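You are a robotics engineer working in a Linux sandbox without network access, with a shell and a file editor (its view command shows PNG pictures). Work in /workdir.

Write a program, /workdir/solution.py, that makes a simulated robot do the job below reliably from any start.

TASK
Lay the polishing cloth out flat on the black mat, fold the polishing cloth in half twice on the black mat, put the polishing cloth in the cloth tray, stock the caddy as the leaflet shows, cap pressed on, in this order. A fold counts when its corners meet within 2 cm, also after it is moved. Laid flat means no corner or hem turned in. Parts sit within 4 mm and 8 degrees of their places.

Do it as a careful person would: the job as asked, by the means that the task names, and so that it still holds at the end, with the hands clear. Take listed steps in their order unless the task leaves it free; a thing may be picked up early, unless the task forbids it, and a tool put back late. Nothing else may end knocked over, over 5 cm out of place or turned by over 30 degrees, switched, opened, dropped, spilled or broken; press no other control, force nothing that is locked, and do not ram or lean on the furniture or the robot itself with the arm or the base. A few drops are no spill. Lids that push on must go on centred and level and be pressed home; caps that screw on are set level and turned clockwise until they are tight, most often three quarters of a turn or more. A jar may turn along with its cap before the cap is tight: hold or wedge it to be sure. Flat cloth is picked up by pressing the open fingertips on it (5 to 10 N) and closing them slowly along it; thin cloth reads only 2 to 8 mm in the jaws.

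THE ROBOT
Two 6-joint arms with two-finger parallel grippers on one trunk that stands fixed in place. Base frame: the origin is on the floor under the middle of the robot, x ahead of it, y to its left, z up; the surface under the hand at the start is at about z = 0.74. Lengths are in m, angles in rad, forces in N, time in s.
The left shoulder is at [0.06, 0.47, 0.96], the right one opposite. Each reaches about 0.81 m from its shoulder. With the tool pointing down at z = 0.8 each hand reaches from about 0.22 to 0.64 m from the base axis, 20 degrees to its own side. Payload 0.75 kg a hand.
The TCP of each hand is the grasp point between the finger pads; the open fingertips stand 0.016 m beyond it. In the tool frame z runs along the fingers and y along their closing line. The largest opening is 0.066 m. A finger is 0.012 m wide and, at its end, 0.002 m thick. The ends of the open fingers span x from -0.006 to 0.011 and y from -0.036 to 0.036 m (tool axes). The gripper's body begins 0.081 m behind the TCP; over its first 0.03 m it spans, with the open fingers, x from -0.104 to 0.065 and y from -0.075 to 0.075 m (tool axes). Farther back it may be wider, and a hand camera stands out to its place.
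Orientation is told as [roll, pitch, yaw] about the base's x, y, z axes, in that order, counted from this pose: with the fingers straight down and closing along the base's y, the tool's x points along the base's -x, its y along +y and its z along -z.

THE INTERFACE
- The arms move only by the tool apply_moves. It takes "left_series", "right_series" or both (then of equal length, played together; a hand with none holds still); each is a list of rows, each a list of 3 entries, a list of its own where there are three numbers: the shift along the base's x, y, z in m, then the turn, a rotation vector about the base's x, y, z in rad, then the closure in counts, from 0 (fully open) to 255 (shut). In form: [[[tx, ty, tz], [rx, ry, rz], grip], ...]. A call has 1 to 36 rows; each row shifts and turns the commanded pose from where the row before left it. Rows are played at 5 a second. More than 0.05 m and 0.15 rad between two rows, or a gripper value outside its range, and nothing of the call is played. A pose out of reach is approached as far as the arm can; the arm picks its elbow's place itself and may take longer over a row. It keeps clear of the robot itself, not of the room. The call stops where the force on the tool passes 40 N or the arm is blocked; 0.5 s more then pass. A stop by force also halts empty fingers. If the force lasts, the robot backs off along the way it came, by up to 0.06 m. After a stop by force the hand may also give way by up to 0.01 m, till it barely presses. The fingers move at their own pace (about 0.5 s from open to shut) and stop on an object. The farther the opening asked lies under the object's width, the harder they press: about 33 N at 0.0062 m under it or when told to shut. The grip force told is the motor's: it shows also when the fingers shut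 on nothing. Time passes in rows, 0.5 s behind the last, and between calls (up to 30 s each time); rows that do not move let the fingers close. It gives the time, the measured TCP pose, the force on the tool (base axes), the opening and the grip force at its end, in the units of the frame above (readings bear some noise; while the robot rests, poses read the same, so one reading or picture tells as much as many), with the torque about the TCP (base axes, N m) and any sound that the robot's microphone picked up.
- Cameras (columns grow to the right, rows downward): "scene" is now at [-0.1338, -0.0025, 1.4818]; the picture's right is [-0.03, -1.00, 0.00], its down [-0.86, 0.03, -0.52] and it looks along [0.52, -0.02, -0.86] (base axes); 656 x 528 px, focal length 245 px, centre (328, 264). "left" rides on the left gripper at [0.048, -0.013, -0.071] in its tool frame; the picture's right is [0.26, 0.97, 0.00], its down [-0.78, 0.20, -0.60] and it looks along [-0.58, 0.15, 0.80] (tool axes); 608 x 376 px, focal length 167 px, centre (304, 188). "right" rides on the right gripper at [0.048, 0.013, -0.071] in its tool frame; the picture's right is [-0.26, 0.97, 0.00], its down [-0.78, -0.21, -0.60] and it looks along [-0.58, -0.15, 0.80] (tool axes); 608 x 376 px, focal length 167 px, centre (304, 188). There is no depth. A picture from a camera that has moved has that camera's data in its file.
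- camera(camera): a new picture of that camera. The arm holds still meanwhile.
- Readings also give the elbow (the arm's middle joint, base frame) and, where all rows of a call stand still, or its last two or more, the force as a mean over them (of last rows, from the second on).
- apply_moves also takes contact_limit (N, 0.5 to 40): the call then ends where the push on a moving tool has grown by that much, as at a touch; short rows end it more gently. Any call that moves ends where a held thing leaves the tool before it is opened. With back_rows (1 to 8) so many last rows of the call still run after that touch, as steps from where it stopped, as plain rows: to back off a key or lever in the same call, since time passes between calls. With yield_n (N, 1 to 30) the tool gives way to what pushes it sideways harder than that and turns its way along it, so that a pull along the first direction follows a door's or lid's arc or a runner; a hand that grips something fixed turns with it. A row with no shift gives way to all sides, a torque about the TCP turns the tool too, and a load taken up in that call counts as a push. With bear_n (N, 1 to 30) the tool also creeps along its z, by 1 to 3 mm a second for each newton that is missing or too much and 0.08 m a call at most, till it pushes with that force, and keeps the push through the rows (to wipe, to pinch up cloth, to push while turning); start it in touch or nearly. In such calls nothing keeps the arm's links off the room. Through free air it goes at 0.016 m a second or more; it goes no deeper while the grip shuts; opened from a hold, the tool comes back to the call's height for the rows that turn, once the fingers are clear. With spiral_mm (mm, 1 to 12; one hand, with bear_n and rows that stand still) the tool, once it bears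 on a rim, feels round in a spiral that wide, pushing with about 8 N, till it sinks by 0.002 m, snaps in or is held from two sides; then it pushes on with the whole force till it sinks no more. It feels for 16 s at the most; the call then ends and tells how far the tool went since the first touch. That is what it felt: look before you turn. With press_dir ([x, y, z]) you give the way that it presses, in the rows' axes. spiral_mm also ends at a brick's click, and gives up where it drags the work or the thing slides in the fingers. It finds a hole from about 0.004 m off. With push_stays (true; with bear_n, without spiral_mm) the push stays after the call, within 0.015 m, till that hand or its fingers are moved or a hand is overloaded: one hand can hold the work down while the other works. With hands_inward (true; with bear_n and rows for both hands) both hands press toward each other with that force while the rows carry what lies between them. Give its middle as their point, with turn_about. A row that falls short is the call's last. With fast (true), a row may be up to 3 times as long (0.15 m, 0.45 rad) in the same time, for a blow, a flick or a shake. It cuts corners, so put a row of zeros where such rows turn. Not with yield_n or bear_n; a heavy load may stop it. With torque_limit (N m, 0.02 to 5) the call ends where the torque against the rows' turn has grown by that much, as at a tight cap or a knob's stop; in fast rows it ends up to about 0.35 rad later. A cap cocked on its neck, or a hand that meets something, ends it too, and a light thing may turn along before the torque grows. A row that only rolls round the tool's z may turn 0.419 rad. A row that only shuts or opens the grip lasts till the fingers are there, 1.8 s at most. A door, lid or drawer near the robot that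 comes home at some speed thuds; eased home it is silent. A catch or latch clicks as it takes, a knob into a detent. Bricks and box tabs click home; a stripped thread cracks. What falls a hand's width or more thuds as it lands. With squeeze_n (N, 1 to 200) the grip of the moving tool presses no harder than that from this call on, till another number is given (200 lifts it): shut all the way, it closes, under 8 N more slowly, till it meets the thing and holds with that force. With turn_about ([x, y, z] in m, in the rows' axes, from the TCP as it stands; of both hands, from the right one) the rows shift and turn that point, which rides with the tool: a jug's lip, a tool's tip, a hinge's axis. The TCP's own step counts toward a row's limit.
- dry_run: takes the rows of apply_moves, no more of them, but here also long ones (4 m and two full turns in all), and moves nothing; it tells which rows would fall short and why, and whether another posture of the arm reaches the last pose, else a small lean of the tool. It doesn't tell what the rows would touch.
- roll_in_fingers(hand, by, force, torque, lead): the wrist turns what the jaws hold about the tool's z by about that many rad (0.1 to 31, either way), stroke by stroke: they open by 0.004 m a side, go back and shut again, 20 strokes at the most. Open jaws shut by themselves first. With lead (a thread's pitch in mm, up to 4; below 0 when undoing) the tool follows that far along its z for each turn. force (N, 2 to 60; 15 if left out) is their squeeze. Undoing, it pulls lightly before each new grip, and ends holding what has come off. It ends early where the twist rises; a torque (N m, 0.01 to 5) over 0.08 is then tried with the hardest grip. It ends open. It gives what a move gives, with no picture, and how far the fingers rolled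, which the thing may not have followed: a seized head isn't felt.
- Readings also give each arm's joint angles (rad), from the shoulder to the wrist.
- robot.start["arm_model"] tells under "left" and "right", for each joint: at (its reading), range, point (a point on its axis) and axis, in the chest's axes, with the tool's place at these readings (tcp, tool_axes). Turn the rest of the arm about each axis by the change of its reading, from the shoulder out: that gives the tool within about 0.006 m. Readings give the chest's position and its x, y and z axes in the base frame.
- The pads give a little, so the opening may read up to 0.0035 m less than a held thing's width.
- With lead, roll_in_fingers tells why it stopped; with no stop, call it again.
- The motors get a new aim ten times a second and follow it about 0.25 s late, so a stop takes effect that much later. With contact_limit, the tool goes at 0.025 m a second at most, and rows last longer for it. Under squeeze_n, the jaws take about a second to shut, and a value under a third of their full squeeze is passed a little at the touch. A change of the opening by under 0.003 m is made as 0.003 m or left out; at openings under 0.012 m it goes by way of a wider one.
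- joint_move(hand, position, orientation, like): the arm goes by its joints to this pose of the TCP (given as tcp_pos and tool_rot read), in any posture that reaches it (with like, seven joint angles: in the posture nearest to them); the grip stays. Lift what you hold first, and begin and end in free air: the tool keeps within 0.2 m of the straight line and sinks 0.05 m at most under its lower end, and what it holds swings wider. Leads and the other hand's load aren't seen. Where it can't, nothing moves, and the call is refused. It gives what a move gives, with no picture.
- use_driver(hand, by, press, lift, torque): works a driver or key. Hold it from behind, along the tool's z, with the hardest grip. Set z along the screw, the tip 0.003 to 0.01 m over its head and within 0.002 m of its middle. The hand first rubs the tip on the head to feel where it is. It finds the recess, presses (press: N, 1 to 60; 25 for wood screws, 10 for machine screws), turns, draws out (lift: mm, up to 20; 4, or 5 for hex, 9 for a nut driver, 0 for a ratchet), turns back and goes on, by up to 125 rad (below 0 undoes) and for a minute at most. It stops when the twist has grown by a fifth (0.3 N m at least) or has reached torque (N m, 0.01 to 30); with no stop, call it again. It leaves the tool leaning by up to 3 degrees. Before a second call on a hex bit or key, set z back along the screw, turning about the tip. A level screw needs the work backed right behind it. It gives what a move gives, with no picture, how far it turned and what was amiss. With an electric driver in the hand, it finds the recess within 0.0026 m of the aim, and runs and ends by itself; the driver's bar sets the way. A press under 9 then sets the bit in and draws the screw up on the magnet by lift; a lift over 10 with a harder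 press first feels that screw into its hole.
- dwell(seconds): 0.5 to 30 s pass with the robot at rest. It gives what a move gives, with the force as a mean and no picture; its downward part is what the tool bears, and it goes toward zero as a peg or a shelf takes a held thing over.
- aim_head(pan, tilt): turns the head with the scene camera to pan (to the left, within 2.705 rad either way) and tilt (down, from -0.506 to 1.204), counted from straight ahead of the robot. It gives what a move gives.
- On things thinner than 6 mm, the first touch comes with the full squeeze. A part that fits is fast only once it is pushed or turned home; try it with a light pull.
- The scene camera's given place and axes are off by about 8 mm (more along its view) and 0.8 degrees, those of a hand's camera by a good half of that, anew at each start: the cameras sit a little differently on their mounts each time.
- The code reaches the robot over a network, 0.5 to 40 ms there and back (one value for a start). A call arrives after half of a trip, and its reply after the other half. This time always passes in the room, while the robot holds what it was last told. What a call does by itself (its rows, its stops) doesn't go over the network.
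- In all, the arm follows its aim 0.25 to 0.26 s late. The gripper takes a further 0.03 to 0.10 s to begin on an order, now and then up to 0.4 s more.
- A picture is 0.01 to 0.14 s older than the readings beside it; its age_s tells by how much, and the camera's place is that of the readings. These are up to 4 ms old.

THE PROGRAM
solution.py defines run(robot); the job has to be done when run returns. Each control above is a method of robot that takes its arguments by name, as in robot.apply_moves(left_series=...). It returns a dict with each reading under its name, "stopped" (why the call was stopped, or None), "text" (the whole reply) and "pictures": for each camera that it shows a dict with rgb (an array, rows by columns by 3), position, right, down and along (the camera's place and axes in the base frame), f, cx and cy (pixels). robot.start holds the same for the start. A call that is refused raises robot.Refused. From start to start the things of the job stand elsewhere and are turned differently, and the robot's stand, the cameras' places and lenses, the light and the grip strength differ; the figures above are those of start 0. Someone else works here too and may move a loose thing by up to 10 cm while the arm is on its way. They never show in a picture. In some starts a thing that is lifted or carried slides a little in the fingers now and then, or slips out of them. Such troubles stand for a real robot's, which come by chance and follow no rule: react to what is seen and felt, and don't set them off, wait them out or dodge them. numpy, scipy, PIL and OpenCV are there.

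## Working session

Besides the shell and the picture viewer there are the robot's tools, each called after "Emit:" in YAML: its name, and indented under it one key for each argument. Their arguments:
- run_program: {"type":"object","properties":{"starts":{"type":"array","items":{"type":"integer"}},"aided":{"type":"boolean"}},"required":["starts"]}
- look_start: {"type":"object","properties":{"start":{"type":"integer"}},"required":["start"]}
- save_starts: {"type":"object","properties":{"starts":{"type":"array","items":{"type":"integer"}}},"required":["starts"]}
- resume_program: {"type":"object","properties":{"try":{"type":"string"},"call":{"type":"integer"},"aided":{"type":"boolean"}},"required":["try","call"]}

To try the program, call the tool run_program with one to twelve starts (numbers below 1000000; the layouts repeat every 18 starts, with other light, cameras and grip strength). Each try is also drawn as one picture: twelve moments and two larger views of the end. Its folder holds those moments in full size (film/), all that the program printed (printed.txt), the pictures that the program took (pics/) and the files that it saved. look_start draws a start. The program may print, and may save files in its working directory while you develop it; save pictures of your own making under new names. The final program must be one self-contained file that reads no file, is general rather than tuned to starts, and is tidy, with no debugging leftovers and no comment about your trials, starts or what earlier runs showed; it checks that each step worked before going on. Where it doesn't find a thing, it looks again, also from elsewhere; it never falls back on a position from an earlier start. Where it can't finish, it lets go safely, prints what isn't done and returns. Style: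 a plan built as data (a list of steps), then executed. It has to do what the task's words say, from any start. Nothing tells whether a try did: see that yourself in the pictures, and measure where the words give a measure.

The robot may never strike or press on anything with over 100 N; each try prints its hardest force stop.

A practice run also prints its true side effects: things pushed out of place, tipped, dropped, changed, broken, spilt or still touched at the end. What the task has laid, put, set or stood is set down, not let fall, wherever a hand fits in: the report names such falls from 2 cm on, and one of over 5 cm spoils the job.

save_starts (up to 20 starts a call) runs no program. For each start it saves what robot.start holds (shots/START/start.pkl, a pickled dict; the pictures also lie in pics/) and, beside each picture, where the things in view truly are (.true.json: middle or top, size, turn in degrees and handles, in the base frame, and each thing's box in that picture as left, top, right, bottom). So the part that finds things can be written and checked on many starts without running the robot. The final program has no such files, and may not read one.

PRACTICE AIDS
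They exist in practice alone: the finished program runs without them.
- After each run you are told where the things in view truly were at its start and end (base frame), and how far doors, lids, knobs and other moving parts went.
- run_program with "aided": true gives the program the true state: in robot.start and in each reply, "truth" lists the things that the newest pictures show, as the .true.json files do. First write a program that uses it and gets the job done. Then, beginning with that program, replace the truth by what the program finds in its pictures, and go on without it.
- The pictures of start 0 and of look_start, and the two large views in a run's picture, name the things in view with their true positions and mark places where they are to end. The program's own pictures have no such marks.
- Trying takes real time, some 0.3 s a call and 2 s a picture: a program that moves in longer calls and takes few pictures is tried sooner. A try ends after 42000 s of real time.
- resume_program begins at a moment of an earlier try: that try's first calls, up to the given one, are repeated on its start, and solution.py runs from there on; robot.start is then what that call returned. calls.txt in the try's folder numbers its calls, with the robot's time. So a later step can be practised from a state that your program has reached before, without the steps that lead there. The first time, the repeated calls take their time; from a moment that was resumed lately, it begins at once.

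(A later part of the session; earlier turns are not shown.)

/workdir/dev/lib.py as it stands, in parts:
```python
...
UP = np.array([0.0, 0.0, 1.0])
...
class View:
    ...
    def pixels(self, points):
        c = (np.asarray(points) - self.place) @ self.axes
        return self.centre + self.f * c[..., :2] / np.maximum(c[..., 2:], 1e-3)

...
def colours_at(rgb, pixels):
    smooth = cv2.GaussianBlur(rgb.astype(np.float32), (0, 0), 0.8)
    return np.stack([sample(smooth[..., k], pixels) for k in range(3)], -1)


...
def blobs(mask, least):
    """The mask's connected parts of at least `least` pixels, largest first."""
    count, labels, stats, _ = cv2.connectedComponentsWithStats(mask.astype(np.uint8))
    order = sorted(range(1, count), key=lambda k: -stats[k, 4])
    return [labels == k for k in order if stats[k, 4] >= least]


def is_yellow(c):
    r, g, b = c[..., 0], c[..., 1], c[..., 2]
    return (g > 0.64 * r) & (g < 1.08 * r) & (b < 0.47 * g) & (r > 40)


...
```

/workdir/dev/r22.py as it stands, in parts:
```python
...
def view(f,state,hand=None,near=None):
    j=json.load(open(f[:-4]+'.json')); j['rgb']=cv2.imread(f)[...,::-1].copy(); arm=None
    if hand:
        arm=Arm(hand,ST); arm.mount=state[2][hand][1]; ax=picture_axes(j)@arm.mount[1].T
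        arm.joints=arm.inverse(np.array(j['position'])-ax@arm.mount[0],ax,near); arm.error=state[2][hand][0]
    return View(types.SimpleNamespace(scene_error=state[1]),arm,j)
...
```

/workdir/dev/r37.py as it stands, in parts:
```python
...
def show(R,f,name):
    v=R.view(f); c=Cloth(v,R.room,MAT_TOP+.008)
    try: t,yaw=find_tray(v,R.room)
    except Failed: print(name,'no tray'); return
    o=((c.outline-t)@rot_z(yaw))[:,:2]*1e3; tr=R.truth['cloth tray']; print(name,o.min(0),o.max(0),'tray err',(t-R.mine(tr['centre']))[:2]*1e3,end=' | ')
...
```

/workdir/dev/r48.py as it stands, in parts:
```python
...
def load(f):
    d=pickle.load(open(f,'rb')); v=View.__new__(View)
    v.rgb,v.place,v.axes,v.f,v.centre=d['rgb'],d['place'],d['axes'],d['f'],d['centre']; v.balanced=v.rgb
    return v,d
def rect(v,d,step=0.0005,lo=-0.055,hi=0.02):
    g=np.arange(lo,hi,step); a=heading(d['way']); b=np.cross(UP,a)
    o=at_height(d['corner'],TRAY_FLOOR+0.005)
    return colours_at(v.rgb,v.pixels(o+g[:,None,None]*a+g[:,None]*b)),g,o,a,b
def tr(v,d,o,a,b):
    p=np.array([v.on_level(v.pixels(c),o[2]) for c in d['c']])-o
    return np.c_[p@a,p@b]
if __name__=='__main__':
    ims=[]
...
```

View /workdir/v/a.png

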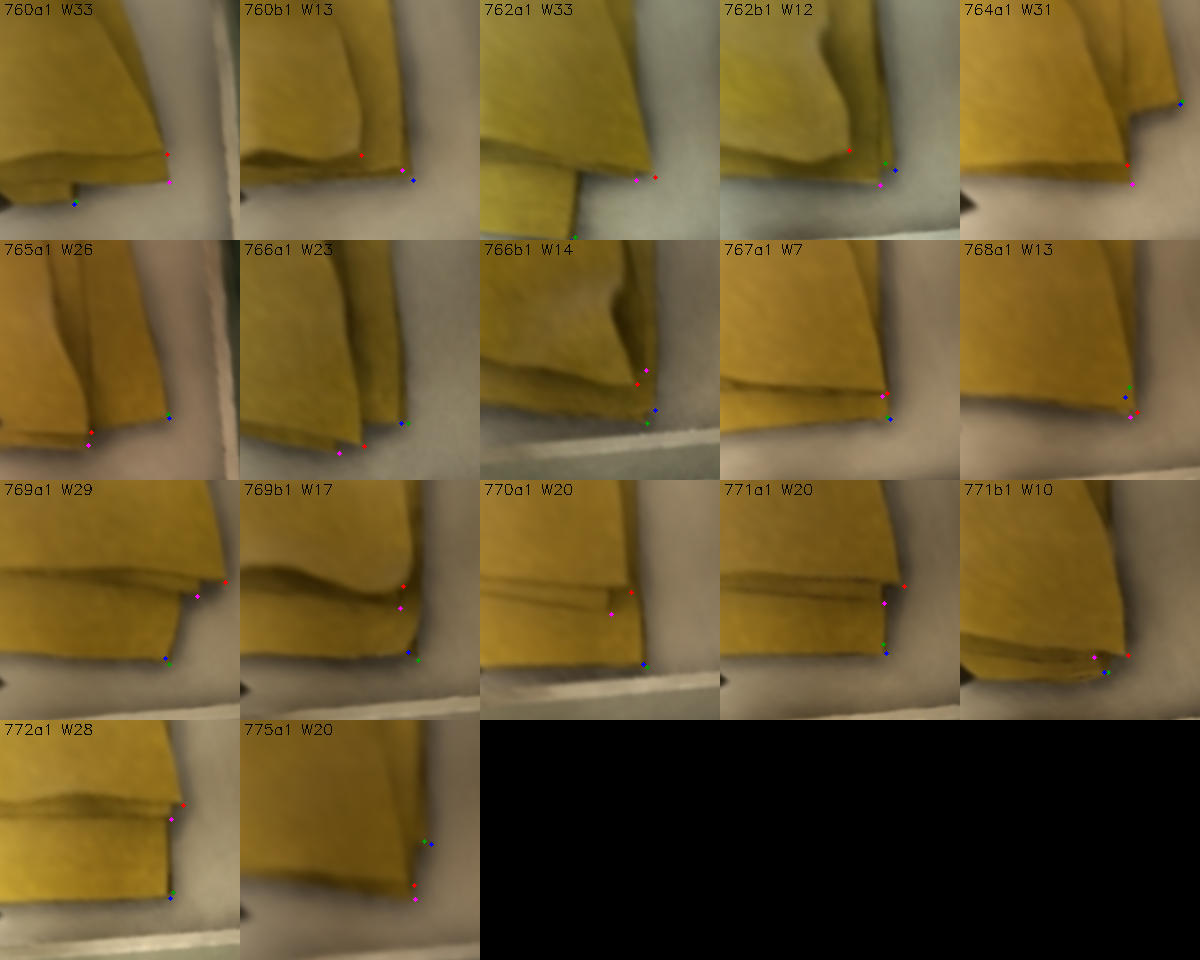

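```bash
cd /workdir/dev; python3 r48.py 0
```

```text
(no output)
```

View /workdir/v/a.png

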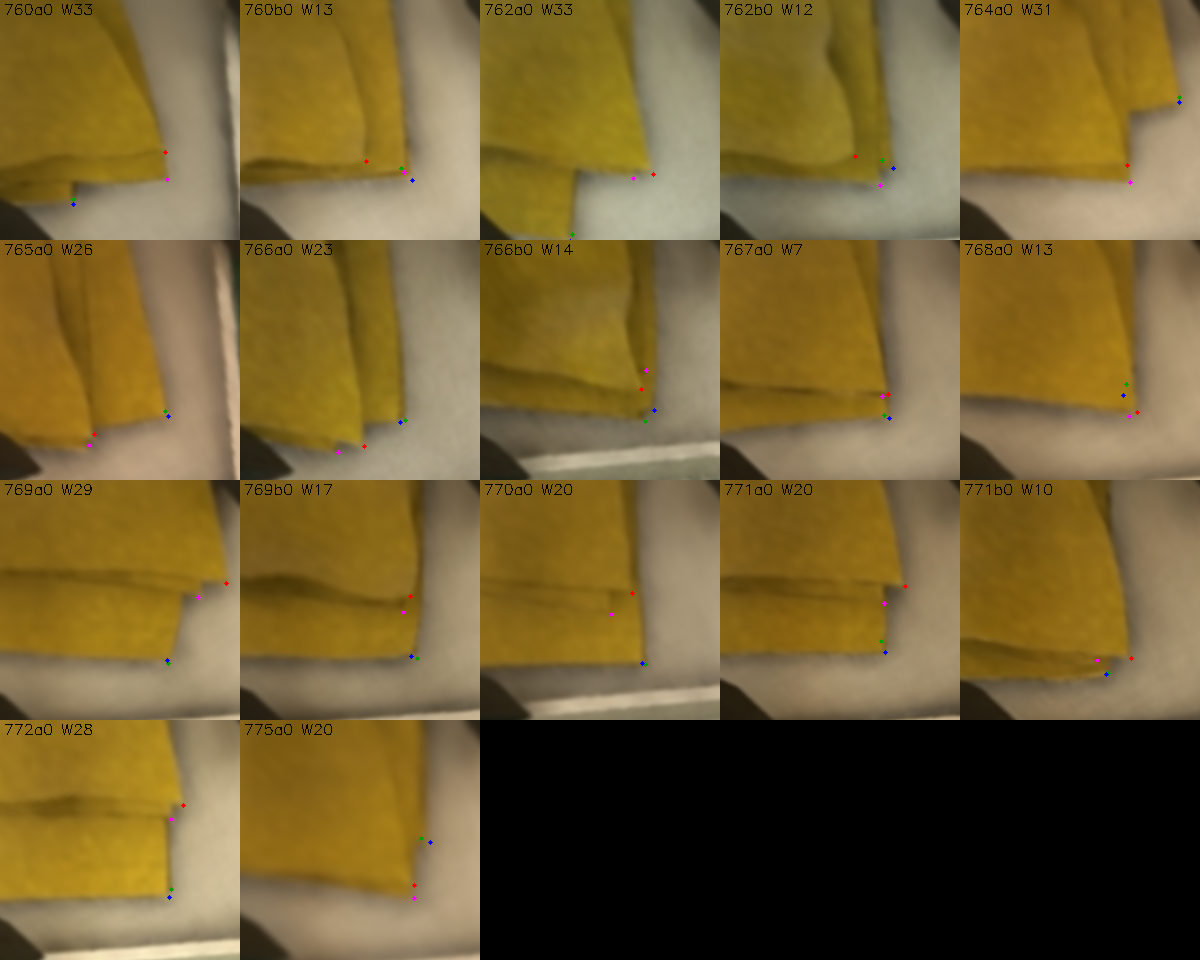

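```bash
cd /workdir/dev; cat > r49.py <<'E'
from r48 import *
def layer_corners(view, corner, along, T=0.004, show=None):
    steps, out = np.arange(-0.06, 0.025, 0.0005), np.cross(UP, along)
    places = corner + steps[:, None, None] * along + steps[:, None] * out
    colours = colours_at(view.rgb, view.pixels(places))
    light = np.log(np.maximum(colours @ [1.0, 1.0, -1.5], 10.0))
    cloth = ndimage.binary_dilation(is_yellow(colours), iterations=3)
    strengths = []
    for image in (light, light.T):
        fall = np.subtract(*(ndimage.gaussian_filter(image, (blur, 2), order=(1, 0)) for blur in (4.0, 1.5)))
        lines = [[ndimage.shift(fall, (slope * k, k), order=1) for k in range(3, 36, 2)] for slope in np.linspace(-0.45, 0.45, 13)]
        strengths.append(np.percentile(lines, 20, axis=1).max(0))
    S = np.minimum(strengths[0], strengths[1].T) * cloth
    if show is not None: show.append(S)
    return [(places[b].mean(0), S[b].max()) for b in blobs(S > T, 2)]
if __name__=='__main__':
    ims=[]
    for f in sorted(glob.glob('/workdir/runs/%s/view_%s.pkl'%(sys.argv[1],sys.argv[2]))):
        v,d=load(f); v.rgb=v.rgb.astype(np.float32)
        if 'way' not in d: d['way']=0; d['corner']=d['c'][np.argmax(d['c']@[1,1,0])]
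        im,g,o,a,b=rect(v,d,0.085/240,-.06,.025); im=np.ascontiguousarray(im[:240,:240,::-1]).astype(np.uint8)
        px=lambda q:tuple(int(x) for x in (np.array(q)[::-1]-g[0])/(g[1]-g[0]))
        t=tr(v,d,o,a,b)
        for k,q in zip('4123',t): cv2.circle(im,px(q),2,{'4':(0,0,255),'3':(255,0,255),'2':(255,0,0),'1':(0,160,0)}[k],-1)
        cs=layer_corners(v,o,a,float(sys.argv[3]))
        for p,s in cs: q=px([(p-o)@a,(p-o)@b]); cv2.circle(im,q,6,(255,255,255),1); cv2.putText(im,'%d'%(s*1e3),(q[0]+6,q[1]-4),0,.4,(255,255,255),1)
        W=lambda c:1e3*max([np.linalg.norm(p-q) for p in c for q in c]+[0])
        cv2.putText(im,f.split('start')[1][:3]+f[-6:-4]+' W%.0f xy%.0f m%.0f'%(W(d['c']),W(d['c'][:,:2]),W([p for p,_ in cs])),(3,14),0,.5,(0,0,0),1); ims.append(im)
    while len(ims)%5: ims.append(ims[0]*0)
    cv2.imwrite('/workdir/v/a.png',np.vstack([np.hstack(ims[i:i+5]) for i in range(0,len(ims),5)]))
E
python3 r49.py '181*' '[ab]0' 0.002
```

```text
(no output)
```

View /workdir/v/a.png

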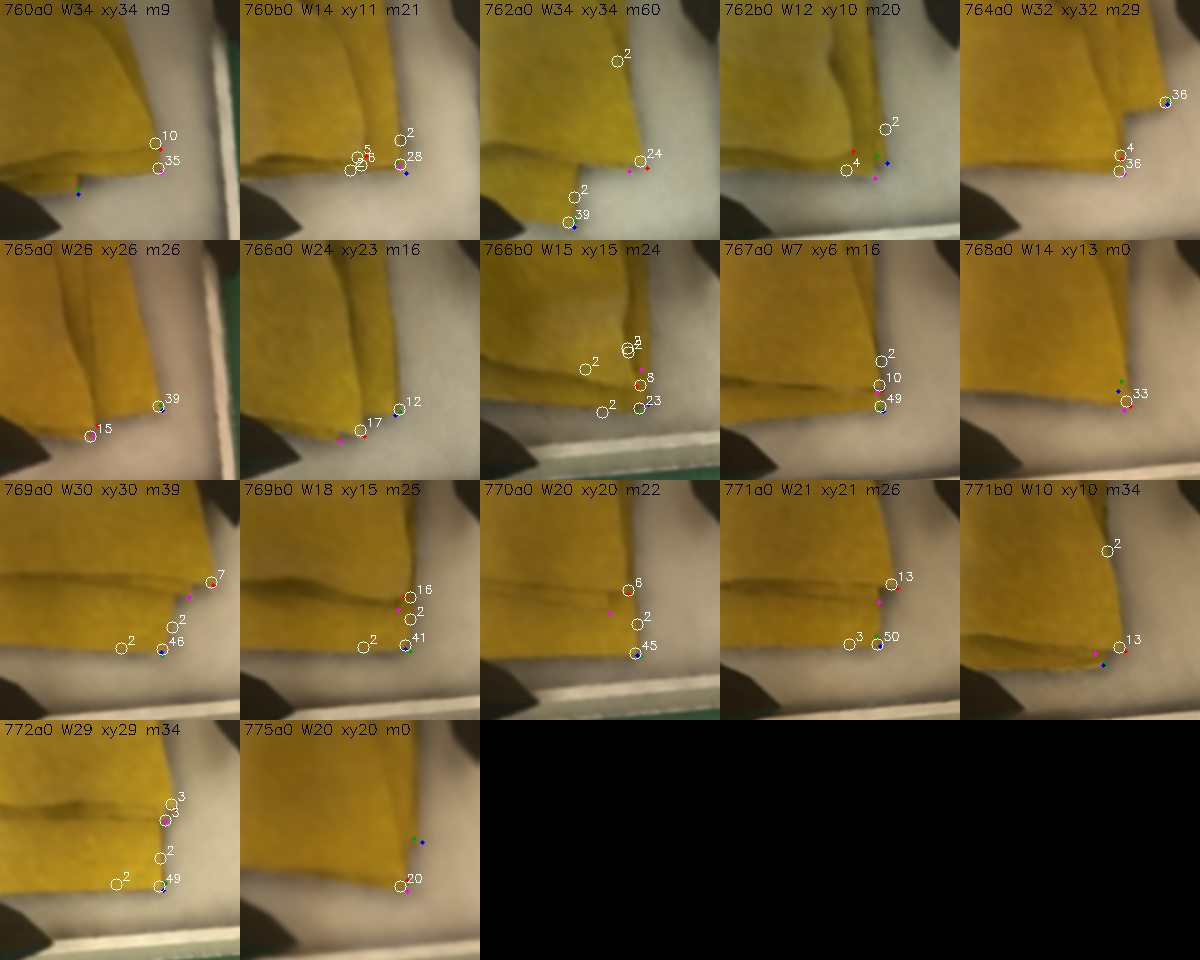

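```bash
cd /workdir && wc -l dev/src/*.py && cat dev/src/70_run.py
```

```text
    85 dev/src/00_base.py
   342 dev/src/10_arm.py
   206 dev/src/20_calib.py
   114 dev/src/25_survey.py
   151 dev/src/30_see.py
   332 dev/src/40_cloth.py
   455 dev/src/45_fold.py
   288 dev/src/50_things.py
   135 dev/src/55_plan.py
   317 dev/src/60_stock.py
    91 dev/src/65_caddy.py
    74 dev/src/70_run.py
  2590 total


# ---------------------------------------------------------------- the plan

# A picture unlike all that is expected may also leave the arithmetic without an answer.
TROUBLES = Failed, ValueError, IndexError


@dataclass(frozen=True)
class Step:
    """What is done and by which function; how often it may fail; the step that the work is then
    taken up at, if not this one; and the step without which it cannot be done."""
    name: str
    action: Callable
    tries: int = 2
    back_to: str = None
    needs: str = "measure the table"


PLAN = [
    Step("measure the table", survey, needs=None),
    Step("take the caddy off the cloth", free_cloth, 3),
    Step("lay the cloth out flat", lay_flat),
    Step("make room for folding", make_room, 3, needs="lay the cloth out flat"),
    Step("fold the cloth in half", fold_once, 4, "lay the cloth out flat", "lay the cloth out flat"),
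    Step("turn the halved cloth", turn_strip, 3, "lay the cloth out flat", "fold the cloth in half"),
    Step("fold the cloth in half again", fold_again, 3, "lay the cloth out flat", "turn the halved cloth"),
    Step("put the cloth in the tray", put_in_tray, 3, needs="fold the cloth in half again"),
    Step("put the caddy back", put_caddy_back, 3),
    Step("put the dropper bottle in the caddy", partial(stock, kind=BOTTLE), 1),
    Step("press the cap on", partial(stock, kind=CAP), 1, needs="put the dropper bottle in the caddy"),
    Step("put the dust blower in the caddy", partial(stock, kind=BLOWER), 1),
    Step("put the swab tube in the caddy", partial(stock, kind=TUBE), 1),
    Step("stand the dust blower upright", right_blower, 1, needs="put the dust blower in the caddy"),
]


def clear_hands(job):
    """Lets go of the cloth, and takes both hands away from the table."""
    for action in (let_cloth_go, Job.park):
        try:
            action(job)
        except TROUBLES as trouble:
            print(f"While clearing the hands, {trouble}.")


def execute(job, plan):
    """Works through the plan; gives the names of the steps that are not done."""
    names = [step.name for step in plan]
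    failures, done, index = dict.fromkeys(names, 0), {None}, 0
    while index < len(plan):
        step, index = plan[index], index + 1
        if step.needs not in done:
            continue
        try:
            step.action(job)
            done.add(step.name)
            stage_end(job, step)  # DBG
        except TROUBLES as trouble:
            print(f"Could not {step.name}: {trouble}.")
            stage_end(job, step, trouble)  # DBG
            clear_hands(job)
            failures[step.name] += 1
            if failures[step.name] < step.tries:
                index = names.index(step.back_to or step.name)
                done -= set(names[index:])
    return [name for name in names if name not in done]


def run(robot):
    job = Job(robot)
    undone = execute(job, PLAN)
    clear_hands(job)
    print("Not done: " + "; ".join(undone) + "." if undone else "All done.")
```

```bash
cd /workdir && cat dev/src/45_fold.py
```

```text
# ---------------------------------------------------------------- folding

RIDGE_OPENING = 0.043
RIDGE_WIDTH = 0.016
# The least and the greatest sides of the cloth after so many clean folds.
FOLDED_SIDES = {1: ((0.135, 0.28), (0.163, 0.323)), 2: ((0.135, 0.14), (0.175, 0.185))}
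# Place along x, height and tilt of the fingertips while the hanging halves are drawn down on the mat.
LAY_HALVES = ((0.56, 0.168, 0.55), (0.555, 0.150, 0.55), (0.50, 0.132, 0.50), (0.44, 0.112, 0.38),
              (0.39, 0.085, 0.22), (0.34, 0.048, 0.08), (0.30, 0.015, 0.0))
# The arch lies so far from the strip's end and from its hems, and is raised between two openings.
ARCH_ALONG = 0.045
ARCH_INSET = 0.034
ARCH_OPENINGS = 0.056, 0.040, 0.035
TUNNEL_ROOM = 0.004
HEM_SLOPE = 0.60
HEM_OPENING = 0.032
HEM_DEPTH = 0.042
SPINE_ALONG = 0.042
SPINE_INNER = 0.03
ROLLED_WRIST = np.array([0.0, 0.0, 0.0, 1.5, 0.0, 0.0])
# Share of the way and height of the fingertips while a fold is turned over, and each hand's roll and bend.
FLIP = ((0.06, 0.032, (0.3, 0.55), (0.6, 1.3)), (0.16, 0.058, (0.75, 0.35), (0.95, 0.85)),
        (0.28, 0.080, (1.2, 0.15), (1.3, 0.45)), (0.45, 0.090, (1.65, -0.03), (1.65, -0.03)),
        (0.64, 0.080, (2.0, -0.2), (2.0, -0.2)), (0.79, 0.062, (2.3, -0.4), (2.3, -0.4)),
        (0.91, 0.040, (2.7, -0.6), (2.75, -0.6)), (1.0, 0.016, (np.pi, -0.75), (np.pi, -0.8)))
# How far the corner that the left hand holds reaches from the fingertips, along the strip and out from it:
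# the least and the most as it is seen in the jaws, and as it then comes to lie.
FLAP_ALONG = (0.027, 0.053), (0.026, 0.052)
FLAP_OUT = (0.027, 0.044), (0.027, 0.048)
# From the left fingertips to the strip's far end, where no slack is left to push that end on.
TAUT_STRIP = 0.2435
RELEASE = 0.016
# From the left hand's landing place: the right hand strokes so far inward, the left one so far along and out.
SMOOTHING = 0.07, 0.106
CORNER_STROKE = (0.018, 0.006), (0.021, 0.022)
FOLD_OPENING = 0.04
# Depth and rise of the finger that goes in under the last fold.
UNDER_FOLD = (-0.008, 0.0), (0.005, 0.0), (0.013, 0.002)
# Share of the way to the tray's rim, share of the turn, height and slope of the fingertips that tow the cloth.
TOW_ROUND = ((0.2, 0.2, 0.025, 0.68), (0.45, 0.5, 0.034, 0.78), (0.7, 0.8, 0.047, 0.82), (1.0, 1.0, 0.058, 0.88))
# Way past the tray's middle, height and slope.
TOW_IN = ((-0.04, 0.052, 1.0), (0.02, 0.026, 1.2), (0.054, 0.02, 1.3))


def tip_pose(tip, axes):
    return tip - axes @ FINGERTIP, axes


def come_down(rig, poses, force=PINCH_FORCE):
    """Brings the fingertips to their poses just above the cloth, and presses them on it."""
    if rig.follow({arm: [pose] for arm, pose in poses.items()}, 0.018):
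        raise Failed("a hand struck something")
    rig.settle(poses, 0.0007, 4)
    rig.press(poses, force)


def close_slowly(rig, shifts, width, rows):
    rig.nudge(shifts, closure(width), rows)
    rig.open_to(shifts, width)


def raise_ridge(rig, cloth):
    """Both hands gather a ridge on the line that halves the cloth between its near and its far edge."""
    holds = []
    for arm in rig.arms.values():
        out = arm.side * cloth.leftward
        point = cloth.rim(cloth.centre, out) - 0.022 * out
        point = (cloth.rim(point, cloth.ahead) + cloth.rim(point, -cloth.ahead)) / 2 + 0.002 * cloth.ahead
        holds.append(Hold(arm, point, bearing(-out), 0.35))
        arm.grip = closure(RIDGE_OPENING)
    rig.swing({h.arm: (h.pose(0.05)[0] + [0.0, 0.02 * h.arm.side, 0.0], h.pose()[1]) for h in holds})
    come_down(rig, {hold.arm: hold.pose(0.007) for hold in holds})
    for width in (RIDGE_WIDTH, 0.0):
        close_slowly(rig, {hold.arm: 0 * UP for hold in holds}, width, 7)
        rig.ease(rig.arms.values())
    return holds


def folded_cloth(job, folds):
    """The cloth in the head's picture, where it has the shape of so many clean folds."""
    cloth = Cloth(job.overview(), job.room, MAT_TOP + 0.004 * folds)
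    sides, (least, greatest) = np.sort(cloth.sides), FOLDED_SIDES[folds]
    probe(job.rig, 'shape', (*sides, cloth.area))  # DBG
    if (sides < least).any() or (sides > greatest).any() or cloth.area < 0.75 * sides.prod():
        raise Failed("the cloth's corners do not meet")
    return cloth


def fold_once(job):
    rig = job.rig
    cloth = Cloth(job.overview(), job.room)
    if cloth.hems.min() < 0.275:
        raise Failed("the cloth no longer lies flat")
    holds = raise_ridge(rig, cloth)
    probe(rig, 'ridge')  # DBG
    if any(hold.arm.width < CLOTH_IN_JAWS for hold in holds):
        spread(rig, {hold.arm: 0 * UP for hold in holds})
        raise Failed("the fingers did not get the cloth's middle")
    hang_and_lay(rig, holds, LAY_HALVES)
    rig.open_to(rig.arms.values(), 0.03)
    folded_cloth(job, 1)


def turn_strip(job):
    """Turns the halved cloth's hems to the left."""
    cloth = folded_cloth(job, 1)
    swivel(job, cloth, cloth.yaw, np.pi / 2)
    cloth = folded_cloth(job, 1)
    if cloth.sides[0] < cloth.sides[1] or abs(cloth.yaw) > 0.2:
        raise Failed("the halved cloth has not turned with the fingers")


def side_axes(side, inward, slope):
    """Fingers that point inward and down by `slope`, one above the other, the camera to their left
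    (`side` 1) or to their right (-1)."""
    z, x = np.cos(slope) * inward - np.sin(slope) * UP, side * np.cross(UP, inward)
    return np.stack([x, np.cross(z, x), z], 1)


def cloth_at(view, points):
    return is_yellowish(colours_at(view.rgb, view.pixels(points)))


def tunnel(view, mouth, along):
    """Where along the hem a fingertip has most room under the arch, and how much."""
    spots, heights = np.arange(-0.024, 0.036, 0.0005), np.arange(-0.012, 0.03, 0.0005)
    cloth = cloth_at(view, mouth + spots[:, None, None] * along + heights[:, None] * UP)
    roof = ndimage.median_filter(heights[cloth.argmax(1)], 5)
    floor = np.interp(spots, spots[[0, -1]], [np.median(roof[:8]), np.median(roof[-8:])])
    room = ndimage.gaussian_filter1d(ndimage.minimum_filter1d(roof - floor, 21), 2)
    best = np.argmax(np.where(np.abs(spots) < 0.014, room, -1.0))
    return spots[best], room[best]


def feel_mat(rig, arm, pose, opening):
    """Comes down from a pose till the lower finger touches; gives the fingertips' mean height there."""
    rig.follow({arm: [pose]}, 0.008)
    rig.settle({arm: pose}, 0.001, 2)
    rig.press([arm], 3.0, FINGERTIP - np.sign(pose[1][2, 1]) * np.array([0.0, opening / 2 + 0.002, 0.0]))
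    height = arm.tip[2]
    probe(rig, 'felt', height - (pose[0] + pose[1] @ FINGERTIP)[2] + 0.004)  # DBG
    rig.ease([arm])
    return height


def raise_arch(rig, arch, mouth, along, force):
    """The right hand gathers the cloth till the left one sees under both layers.
    Gives the arch's place along the hem, or None where it does not rise."""
    right = rig.right
    right.grip = closure(ARCH_OPENINGS[0])
    rig.swing({right: arch.pose(0.05)})
    come_down(rig, {right: arch.pose(0.006)}, force)
    for opening in ARCH_OPENINGS[1:]:
        close_slowly(rig, {right: 0 * UP}, opening, 7)
        aside, room = tunnel(rig.look(rig.left), mouth - 0.003 * np.cross(UP, along), along)
        probe(rig, 'front', (aside, room, mouth, along))  # DBG
        if room > TUNNEL_ROOM:
            return aside
    rig.nudge({right: 0 * UP}, closure(ARCH_OPENINGS[0]), 7)
    rig.ease([right])
    return None


def holds_both_layers(rig, tip, axes, along):
    """Raises the left hand a little: it must hold cloth, and the mat under it must be bare."""
    left, out = rig.left, np.cross(UP, along)
    beneath = at_height(tip, MAT_TOP + 0.002) + np.array(
        [a * along + b * out for a in np.linspace(-0.003, 0.009, 6) for b in np.linspace(-0.012, 0.004, 6)])
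    rig.follow({left: [tip_pose(tip + 0.012 * along + 0.02 * UP, axes)]}, 0.015)
    left_behind = cloth_at(rig.look(left), beneath).mean()
    probe(rig, 'lifted', (left_behind,))  # DBG
    return left_behind < 0.3 and left.width > CLOTH_IN_JAWS


def take_hems(rig, strip, along, force):
    """The right hand arches both layers near the strip's end; the left one reaches in under the arch.
    Tells whether it has got both."""
    left, right, out = rig.left, rig.right, np.cross(UP, along)
    hem = strip.rim(strip.corners[0] + ARCH_ALONG * along - 0.03 * out, out)
    middle = at_height(strip.rim(hem - ARCH_INSET * out, -along), MAT_TOP) + ARCH_ALONG * along
    arch = Hold(right, middle + 0.003 * UP, bearing(out), 0.58)
    axes, mouth = side_axes(1, -out, HEM_SLOPE), middle + ARCH_INSET * out
    tip = mouth - HEM_DEPTH * out + (HEM_OPENING / 2 + 0.005) * np.cos(HEM_SLOPE) * UP
    lookout = tip_pose(mouth - 0.028 * along + 0.02 * out + 0.022 * UP, axes)
    left.grip = closure(HEM_OPENING)
    if left.joints[4] > 0:
        rig.take_posture(left, left.inverse(*tip_pose(tip + [0.02, 0.07, 0.1], axes), ROLLED_WRIST))
    rig.follow({left: [lookout]}, 0.018)
    aside = raise_arch(rig, arch, mouth, along, force)
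    if aside is None:
        return False
    tip = tip + aside * along
    outside = tip_pose(tip + (HEM_DEPTH + 0.019) * out + 0.004 * UP, axes)
    tip = at_height(tip, feel_mat(rig, left, outside, HEM_OPENING) + 0.001)
    for pose in (tip_pose(tip + back * out, axes) for back in np.linspace(HEM_DEPTH + 0.002, 0.0, 5)):
        rig.follow({left: [pose]}, 0.008)
        rig.settle({left: pose}, 0.001, 2)
    probe(rig, 'in')  # DBG
    rig.ease([right])
    rig.follow({right: [(right.place + 0.065 * UP - 0.04 * out, right.pose[1])]}, 0.015)
    rig.open_to([right], OPENING)
    for width in (0.016, 0.007, 0.0):
        close_slowly(rig, {left: 0 * UP}, width, 3)
    if holds_both_layers(rig, tip, axes, along):
        rig.follow({left: [tip_pose(tip + 0.005 * along, axes)]}, 0.01)
        return True
    rig.follow({left: [tip_pose(tip - 0.004 * along, axes)]}, 0.01)
    rig.open_to([left], HEM_OPENING)
    rig.follow({left: [outside]}, 0.01)
    return False


def scoop_fold(rig, arm, nose, out, axes, thick, inner, shift):
    """One fingertip presses on the layers `inner` behind a fold, the other scoops the fold up."""
    outer = 0.012
    axes = turn(np.cross(UP, out) * np.arcsin(0.6 * thick / (inner + outer))) @ axes
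    point = at_height(nose + (outer - inner) / 2 * out, MAT_TOP + 0.7 * thick)
    arm.grip = closure(inner + outer)
    rig.swing({arm: arm.within_reach(point + 0.06 * UP, axes)})
    come_down(rig, {arm: arm.within_reach(point + 0.007 * UP, axes)})
    close_slowly(rig, {arm: -shift * out}, 0.0, 7)
    rig.ease([arm])
    if arm.width < CLOTH_IN_JAWS:
        raise Failed("the fingers did not pick the fold up")


def flip_pose(arm, tip, out, roll, bend):
    """Fingers that hold the cloth from the side, bent against its plane, and rolled over with it."""
    return tip_pose(tip, turn(roll * out) @ side_axes(arm.side, -arm.side * out, bend))


def flip_route(arm, out, goal):
    """A hand's poses in an arc to the goal, rolling as far as its wrist allows."""
    stations = [(at_height(arm.tip + share * (goal - arm.tip), MAT_TOP + height), *hands[HANDS.index(arm.name)])
                for share, height, *hands in FLIP]
    end, _, last_bend = stations[-1]
    for most in np.arange(np.pi, 2.4, -0.04):
        last = flip_pose(arm, end, out, most, last_bend)
        joints = arm.inverse(*last, arm.joints)
        if joints is not None and joints[2] > 0.6 and -2.92 < joints[5] < 1.0:
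            arc = [flip_pose(arm, tip, out, min(roll, most - 0.15), bend) for tip, roll, bend in stations[:-1]]
            return arc + [last]
    raise Failed("the far end of the halved cloth is out of reach")


def edge_beyond(view, points, way):
    """How far the cloth's edge lies beyond some points along it, at each of them."""
    steps = np.arange(-0.025, 0.025, 0.0005)
    return np.where(cloth_at(view, points[:, None] + steps[:, None] * way), steps, steps[0]).max(1)


def held_flap(rig):
    """How far the corner in the left jaws will lie from the fingertips, as the right hand's camera sees it."""
    view, tip, (aside, _, back) = rig.look(rig.right), rig.left.tip, -rig.left.pose[1].T
    end = 0.04 + np.median(edge_beyond(view, tip + 0.04 * aside + np.outer(np.arange(0.0, 0.016, 0.002), back), aside))
    hem = 0.03 + edge_beyond(view, tip + 0.03 * back + np.outer(np.arange(-0.01, 0.025, 0.001), aside), back).max()
    probe(rig, 'flap', (end, hem, rig.left.pose))  # DBG
    note('seen', *mm([end, hem]))  # DBG
    return np.array([np.interp(end, *FLAP_ALONG), np.interp(hem, *FLAP_OUT)])


def sight_far_end(rig, corner, along):
    """The strip's far corner, sighted along its edge: the head sees it too far off where it curls up."""
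    out = np.cross(UP, along)
    rig.swing({rig.right: rig.right.within_reach(corner - 0.11 * out + 0.1 * UP, tool_axes(bearing(out), 0.75))})
    rig.call("dwell", seconds=0.5)
    edge = corner - np.outer(np.arange(0.008, 0.03, 0.002), out)
    beyond = np.median(edge_beyond(rig.look(rig.right), edge, along))
    probe(rig, 'sighted', (corner + beyond * along, corner))  # DBG
    return corner + beyond * along if abs(beyond) < 0.02 else corner


def settled_corner(tip, sighted, drawn, along):
    """Where the far corner will lie: the scoop has drawn it aside and back, and slack will push it on."""
    creep = 0.7 * (TAUT_STRIP - (sighted - tip) @ along) + 0.55 * drawn
    return sighted + drawn * np.cross(UP, along) + np.clip(creep, -0.009, 0.008) * along


def turn_over(rig, along, corner, flap):
    """Both hands take the strip's end over to its far corner, and line it up with the hems below.
    Gives the place that the left one is to come down at."""
    out, aside = np.cross(UP, along), 0.0
    landing = at_height(corner - flap @ [along, out], rig.left.tip[2])
    way, crease = unit(landing - rig.left.tip), (landing + rig.left.tip) / 2
    routes = {arm: flip_route(arm, out, arm.tip + 2 * (crease - arm.tip) @ way * way) for arm in rig.arms.values()}
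    for first in range(0, len(FLIP), 2):
        if first == len(FLIP) - 2:
            hem = corner - np.outer(np.arange(0.02, 0.06, 0.002), along)
            rig.call("dwell", seconds=0.5)
            aside = np.clip(np.median(edge_beyond(rig.look(rig.left), hem - 0.001 * UP, out)), -0.008, 0.008)
            probe(rig, 'hem', aside)  # DBG
        legs = {arm: [(place + aside * out, axes) for place, axes in route[first:first + 2]]
                for arm, route in routes.items()}
        if rig.follow(legs, 0.018):
            raise Failed("the hands were stopped while they turned the fold over")
    rig.settle({arm: leg[-1] for arm, leg in legs.items()}, 0.001, 2)
    return landing + aside * out


def draw_out(rig, arm):
    """Opens the jaws a little and draws the fingers out from between the layers."""
    rig.open_to([arm], RELEASE)
    rig.follow({arm: [(arm.place - 0.055 * arm.pose[1][:, 2], arm.pose[1])]}, 0.01)


def roll_back(rig, arm):
    rig.follow({arm: [(arm.place + [-0.04, 0.02 * arm.side, 0.09], arm.pose[1] @ rot_z(0.6 * arm.side))]})


def corner_stroke(arm, start, along, axes):
    """The fingertips' poses over the corner, swung round where the shoulder would meet its end."""
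    points = [start + a * along + b * np.cross(UP, along) for a, b in CORNER_STROKE]
    for swung in (rot_z(yaw) @ axes @ rot_z(0.3) for yaw in np.arange(0.0, 0.5, 0.05)):
        if all(arm.inverse(*tip_pose(point - 0.012 * UP, swung), arm.joints) is not None for point in points):
            return [tip_pose(point, swung) for point in points]
    return None


def smooth_out(rig, landing, along):
    """The left hand holds the hems down while the right one lets go and strokes the slack away from them;
    the right one then holds the cloth down while the left one lets go and strokes the corner flat."""
    left, right, start, out = rig.left, rig.right, at_height(landing, MAT_TOP + 0.009), np.cross(UP, along)
    axes = left.pose[1]
    rig.settle({left: tip_pose(start, axes)}, 0.001, 2)
    rig.press([left], 5.0)
    draw_out(rig, right)
    roll_back(rig, right)
    probe(rig, 'pinned')  # DBG
    stroke(rig, {right: [tip_pose(start - gone * out, tool_axes(bearing(out), 0.58)) for gone in SMOOTHING]})
    come_down(rig, {right: tip_pose(start - 0.08 * out + 0.008 * UP, right.pose[1])})
    probe(rig, 'smooth')  # DBG
    rig.ease([left])
    rig.follow({left: [(left.place + 0.008 * UP, axes)]}, 0.008)
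    draw_out(rig, left)
    probe(rig, 'free')  # DBG
    if corner := corner_stroke(left, start, along, axes):
        left.grip = closure(0.004)
        rig.follow({left: [(corner[0][0] + 0.04 * UP, corner[0][1])]})
        slide(rig, {left: corner})
    probe(rig, 'ironed')  # DBG
    roll_back(rig, left)
    rig.ease([right])


def fold_again(job):
    rig = job.rig
    for attempt in range(3):
        strip = folded_cloth(job, 1)
        if attempt:
            swivel(job, strip, strip.yaw + np.pi / 2, np.pi / 2)
            strip = folded_cloth(job, 1)
        along = unit(at_height(strip.corners[3] - strip.corners[0], 0.0))
        probe(rig, 'before', strip.corners)  # DBG
        if take_hems(rig, strip, along, PINCH_FORCE + 2 * attempt):
            break
    else:
        raise Failed("the fingers did not get both layers of the halved cloth")
    out = np.cross(UP, along)
    flap = held_flap(rig)
    far = Cloth(rig.look(), job.room, MAT_TOP + 0.004).corners[3]
    note('flap', *mm(flap))  # DBG
    sighted = sight_far_end(rig, far, along)
    end = strip.rim(strip.corners[1] + 0.03 * (along + out), -along)
    scoop_fold(rig, rig.right, strip.rim(end + SPINE_ALONG * along, -out), -out, tool_axes(bearing(-along), 0.25),
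               0.003, SPINE_INNER, SPINE_INNER / 2 - 0.001)
    moved = Cloth(rig.look(), job.room, MAT_TOP + 0.004).corners[3]
    probe(rig, 'spine', np.array([moved] * 4))  # DBG
    note('creep', mm((settled_corner(rig.left.tip, sighted, (moved - far) @ out, along) - sighted) @ along))  # DBG
    landing = turn_over(rig, along, settled_corner(rig.left.tip, sighted, (moved - far) @ out, along), flap)
    probe(rig, 'held', landing)  # DBG
    smooth_out(rig, landing, along)
    folded_cloth(job, 2)
    job.fold_heading = bearing(along)


def grip_fold(rig, nose, inward, slope):
    """The right hand takes a round fold by its faces, with its lower finger under the bulge."""
    arm, axes = rig.right, side_axes(1, inward, slope)
    tip = nose + (FOLD_OPENING / 2 + 0.002) * axes[:, 1]
    arm.grip = closure(FOLD_OPENING)
    above = arm.inverse(*tip_pose(tip - 0.03 * inward + 0.1 * UP, axes))
    if above is None:
        raise Failed("the folded cloth is out of reach")
    rig.take_posture(arm, above if above[4] < 0 else flipped(above))
    outside = tip_pose(tip - 0.016 * inward + 0.007 * UP, axes)
    tip = at_height(tip, feel_mat(rig, arm, outside, FOLD_OPENING) + 0.001)
    for pose in (tip_pose(tip + depth * inward + rise * UP, axes) for depth, rise in UNDER_FOLD):
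        rig.follow({arm: [pose]}, 0.008)
        rig.settle({arm: pose}, 0.001, 1)
    probe(rig, 'under')  # DBG
    for width in (0.026, 0.013, 0.0):
        close_slowly(rig, {arm: 0 * UP}, width, 3)
    if arm.width < CLOTH_IN_JAWS:
        raise Failed("the fingers did not pick the fold up")


def tow_route(start, way, tray, yaw):
    """Places, headings and slopes of the fingertips that swing the cloth round behind them and over the rim."""
    onward, last = heading(yaw - np.pi / 2), yaw + 1.48
    rim = tray - TRAY_SIDE / 2 * onward
    bend = np.array([min(rim[0], start[0]) - 0.09 * np.cos(way), start[1] + 0.3 * (rim[1] - start[1]), 0.0])
    route = [(at_height((1 - s) ** 2 * start + 2 * s * (1 - s) * bend + s ** 2 * rim, TABLE + height),
              way + turned * (last - way), slope) for s, turned, height, slope in TOW_ROUND]
    route += [(at_height(tray + gone * onward, TABLE + height), last, slope) for gone, height, slope in TOW_IN]
    return [station for station in route[:-1] if (station[0] - start) @ onward > 0] + route[-1:]


def tow_pose(arm, tip, way, slope):
    """The fingers' pose at a station, less steep where the wrist would meet its end."""
    for less in np.arange(0.0, 0.5, 0.03):
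        pose = tip_pose(tip, side_axes(1, heading(way), slope - less))
        joints = arm.inverse(*pose, arm.joints)
        if joints is not None and 0.0 < joints[5] < 2.9:
            return pose
    raise Failed("the tray is out of reach")


def unfold_from_tray(job, cloth):
    """Lifts the top layer by its loose edge, which undoes the last fold, and lays the cloth open on the mat."""
    rig, arm, mat, loose = job.rig, job.rig.right, job.room.mat, heading(job.fold_heading)
    point = at_height(cloth.rim(cloth.centre, loose) - 0.045 * loose, TRAY_FLOOR + 0.006)
    hold = holds_at(arm, point, np.cross(UP, loose) if ALONG_EDGE else loose, 0.2)[0]
    pinch(rig, [hold], TOP_PINCH)
    carry(rig, {arm: [(place, tool_axes(hold.yaw)) for place in [at_height(point, MAT_TOP + 0.3)] + [
        at_height(mat + [-0.04, 0.125 - to_go, 0.0], MAT_TOP + height) for to_go, height in LAY_OPEN]]})
    spread(rig, {arm: 0 * UP})
    strip = Cloth(job.overview(), job.room)
    note('strip', mm(strip.sides))  # DBG
    lay_open(job, strip, best_place(strip, job.room, job.room.mat_yaw), -1)


def put_in_tray(job):
    """Tows the cloth by its last fold, so that its layers lie on each other all the way."""
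    rig, arm = job.rig, job.rig.right
    cloth = folded_cloth(job, 2)
    tray, yaw = job.find_tray(rig.look())
    inward = max(quarters(cloth.yaw), key=lambda n: n @ heading(job.fold_heading))
    across = np.cross(UP, inward)
    ends = [cloth.rim(cloth.centre + aside * across, -inward) for aside in (-0.035, 0.035)]
    way = bearing(np.cross(ends[1] - ends[0], UP))
    nose = at_height(cloth.rim(cloth.centre, -inward), MAT_TOP)
    near_tray = np.abs((nose - 0.1 * inward - tray) @ rot_z(yaw))[:2].max() < TRAY_SIDE / 2 + 0.04
    grip_fold(rig, nose, heading(way), 1.0 if near_tray else HEM_SLOPE)
    probe(rig, 'picked')  # DBG
    for tip, job.fold_heading, slope in tow_route(arm.tip, way, tray, yaw):
        convey(rig, {arm: tow_pose(arm, tip, job.fold_heading, slope)}, 0.015)
        probe(rig, 'tow')  # DBG
    rig.open_to([arm], 0.03)
    rig.nudge({arm: -0.12 * arm.pose[1][:, 2]}, rows=8)
    cloth = folded_cloth(job, 2)
    tray, yaw = job.find_tray(rig.look())
    if np.abs((cloth.outline - tray) @ rot_z(yaw))[:, :2].max() > TRAY_SIDE / 2 + 0.012:
        raise Failed("the cloth does not lie within the tray")
```

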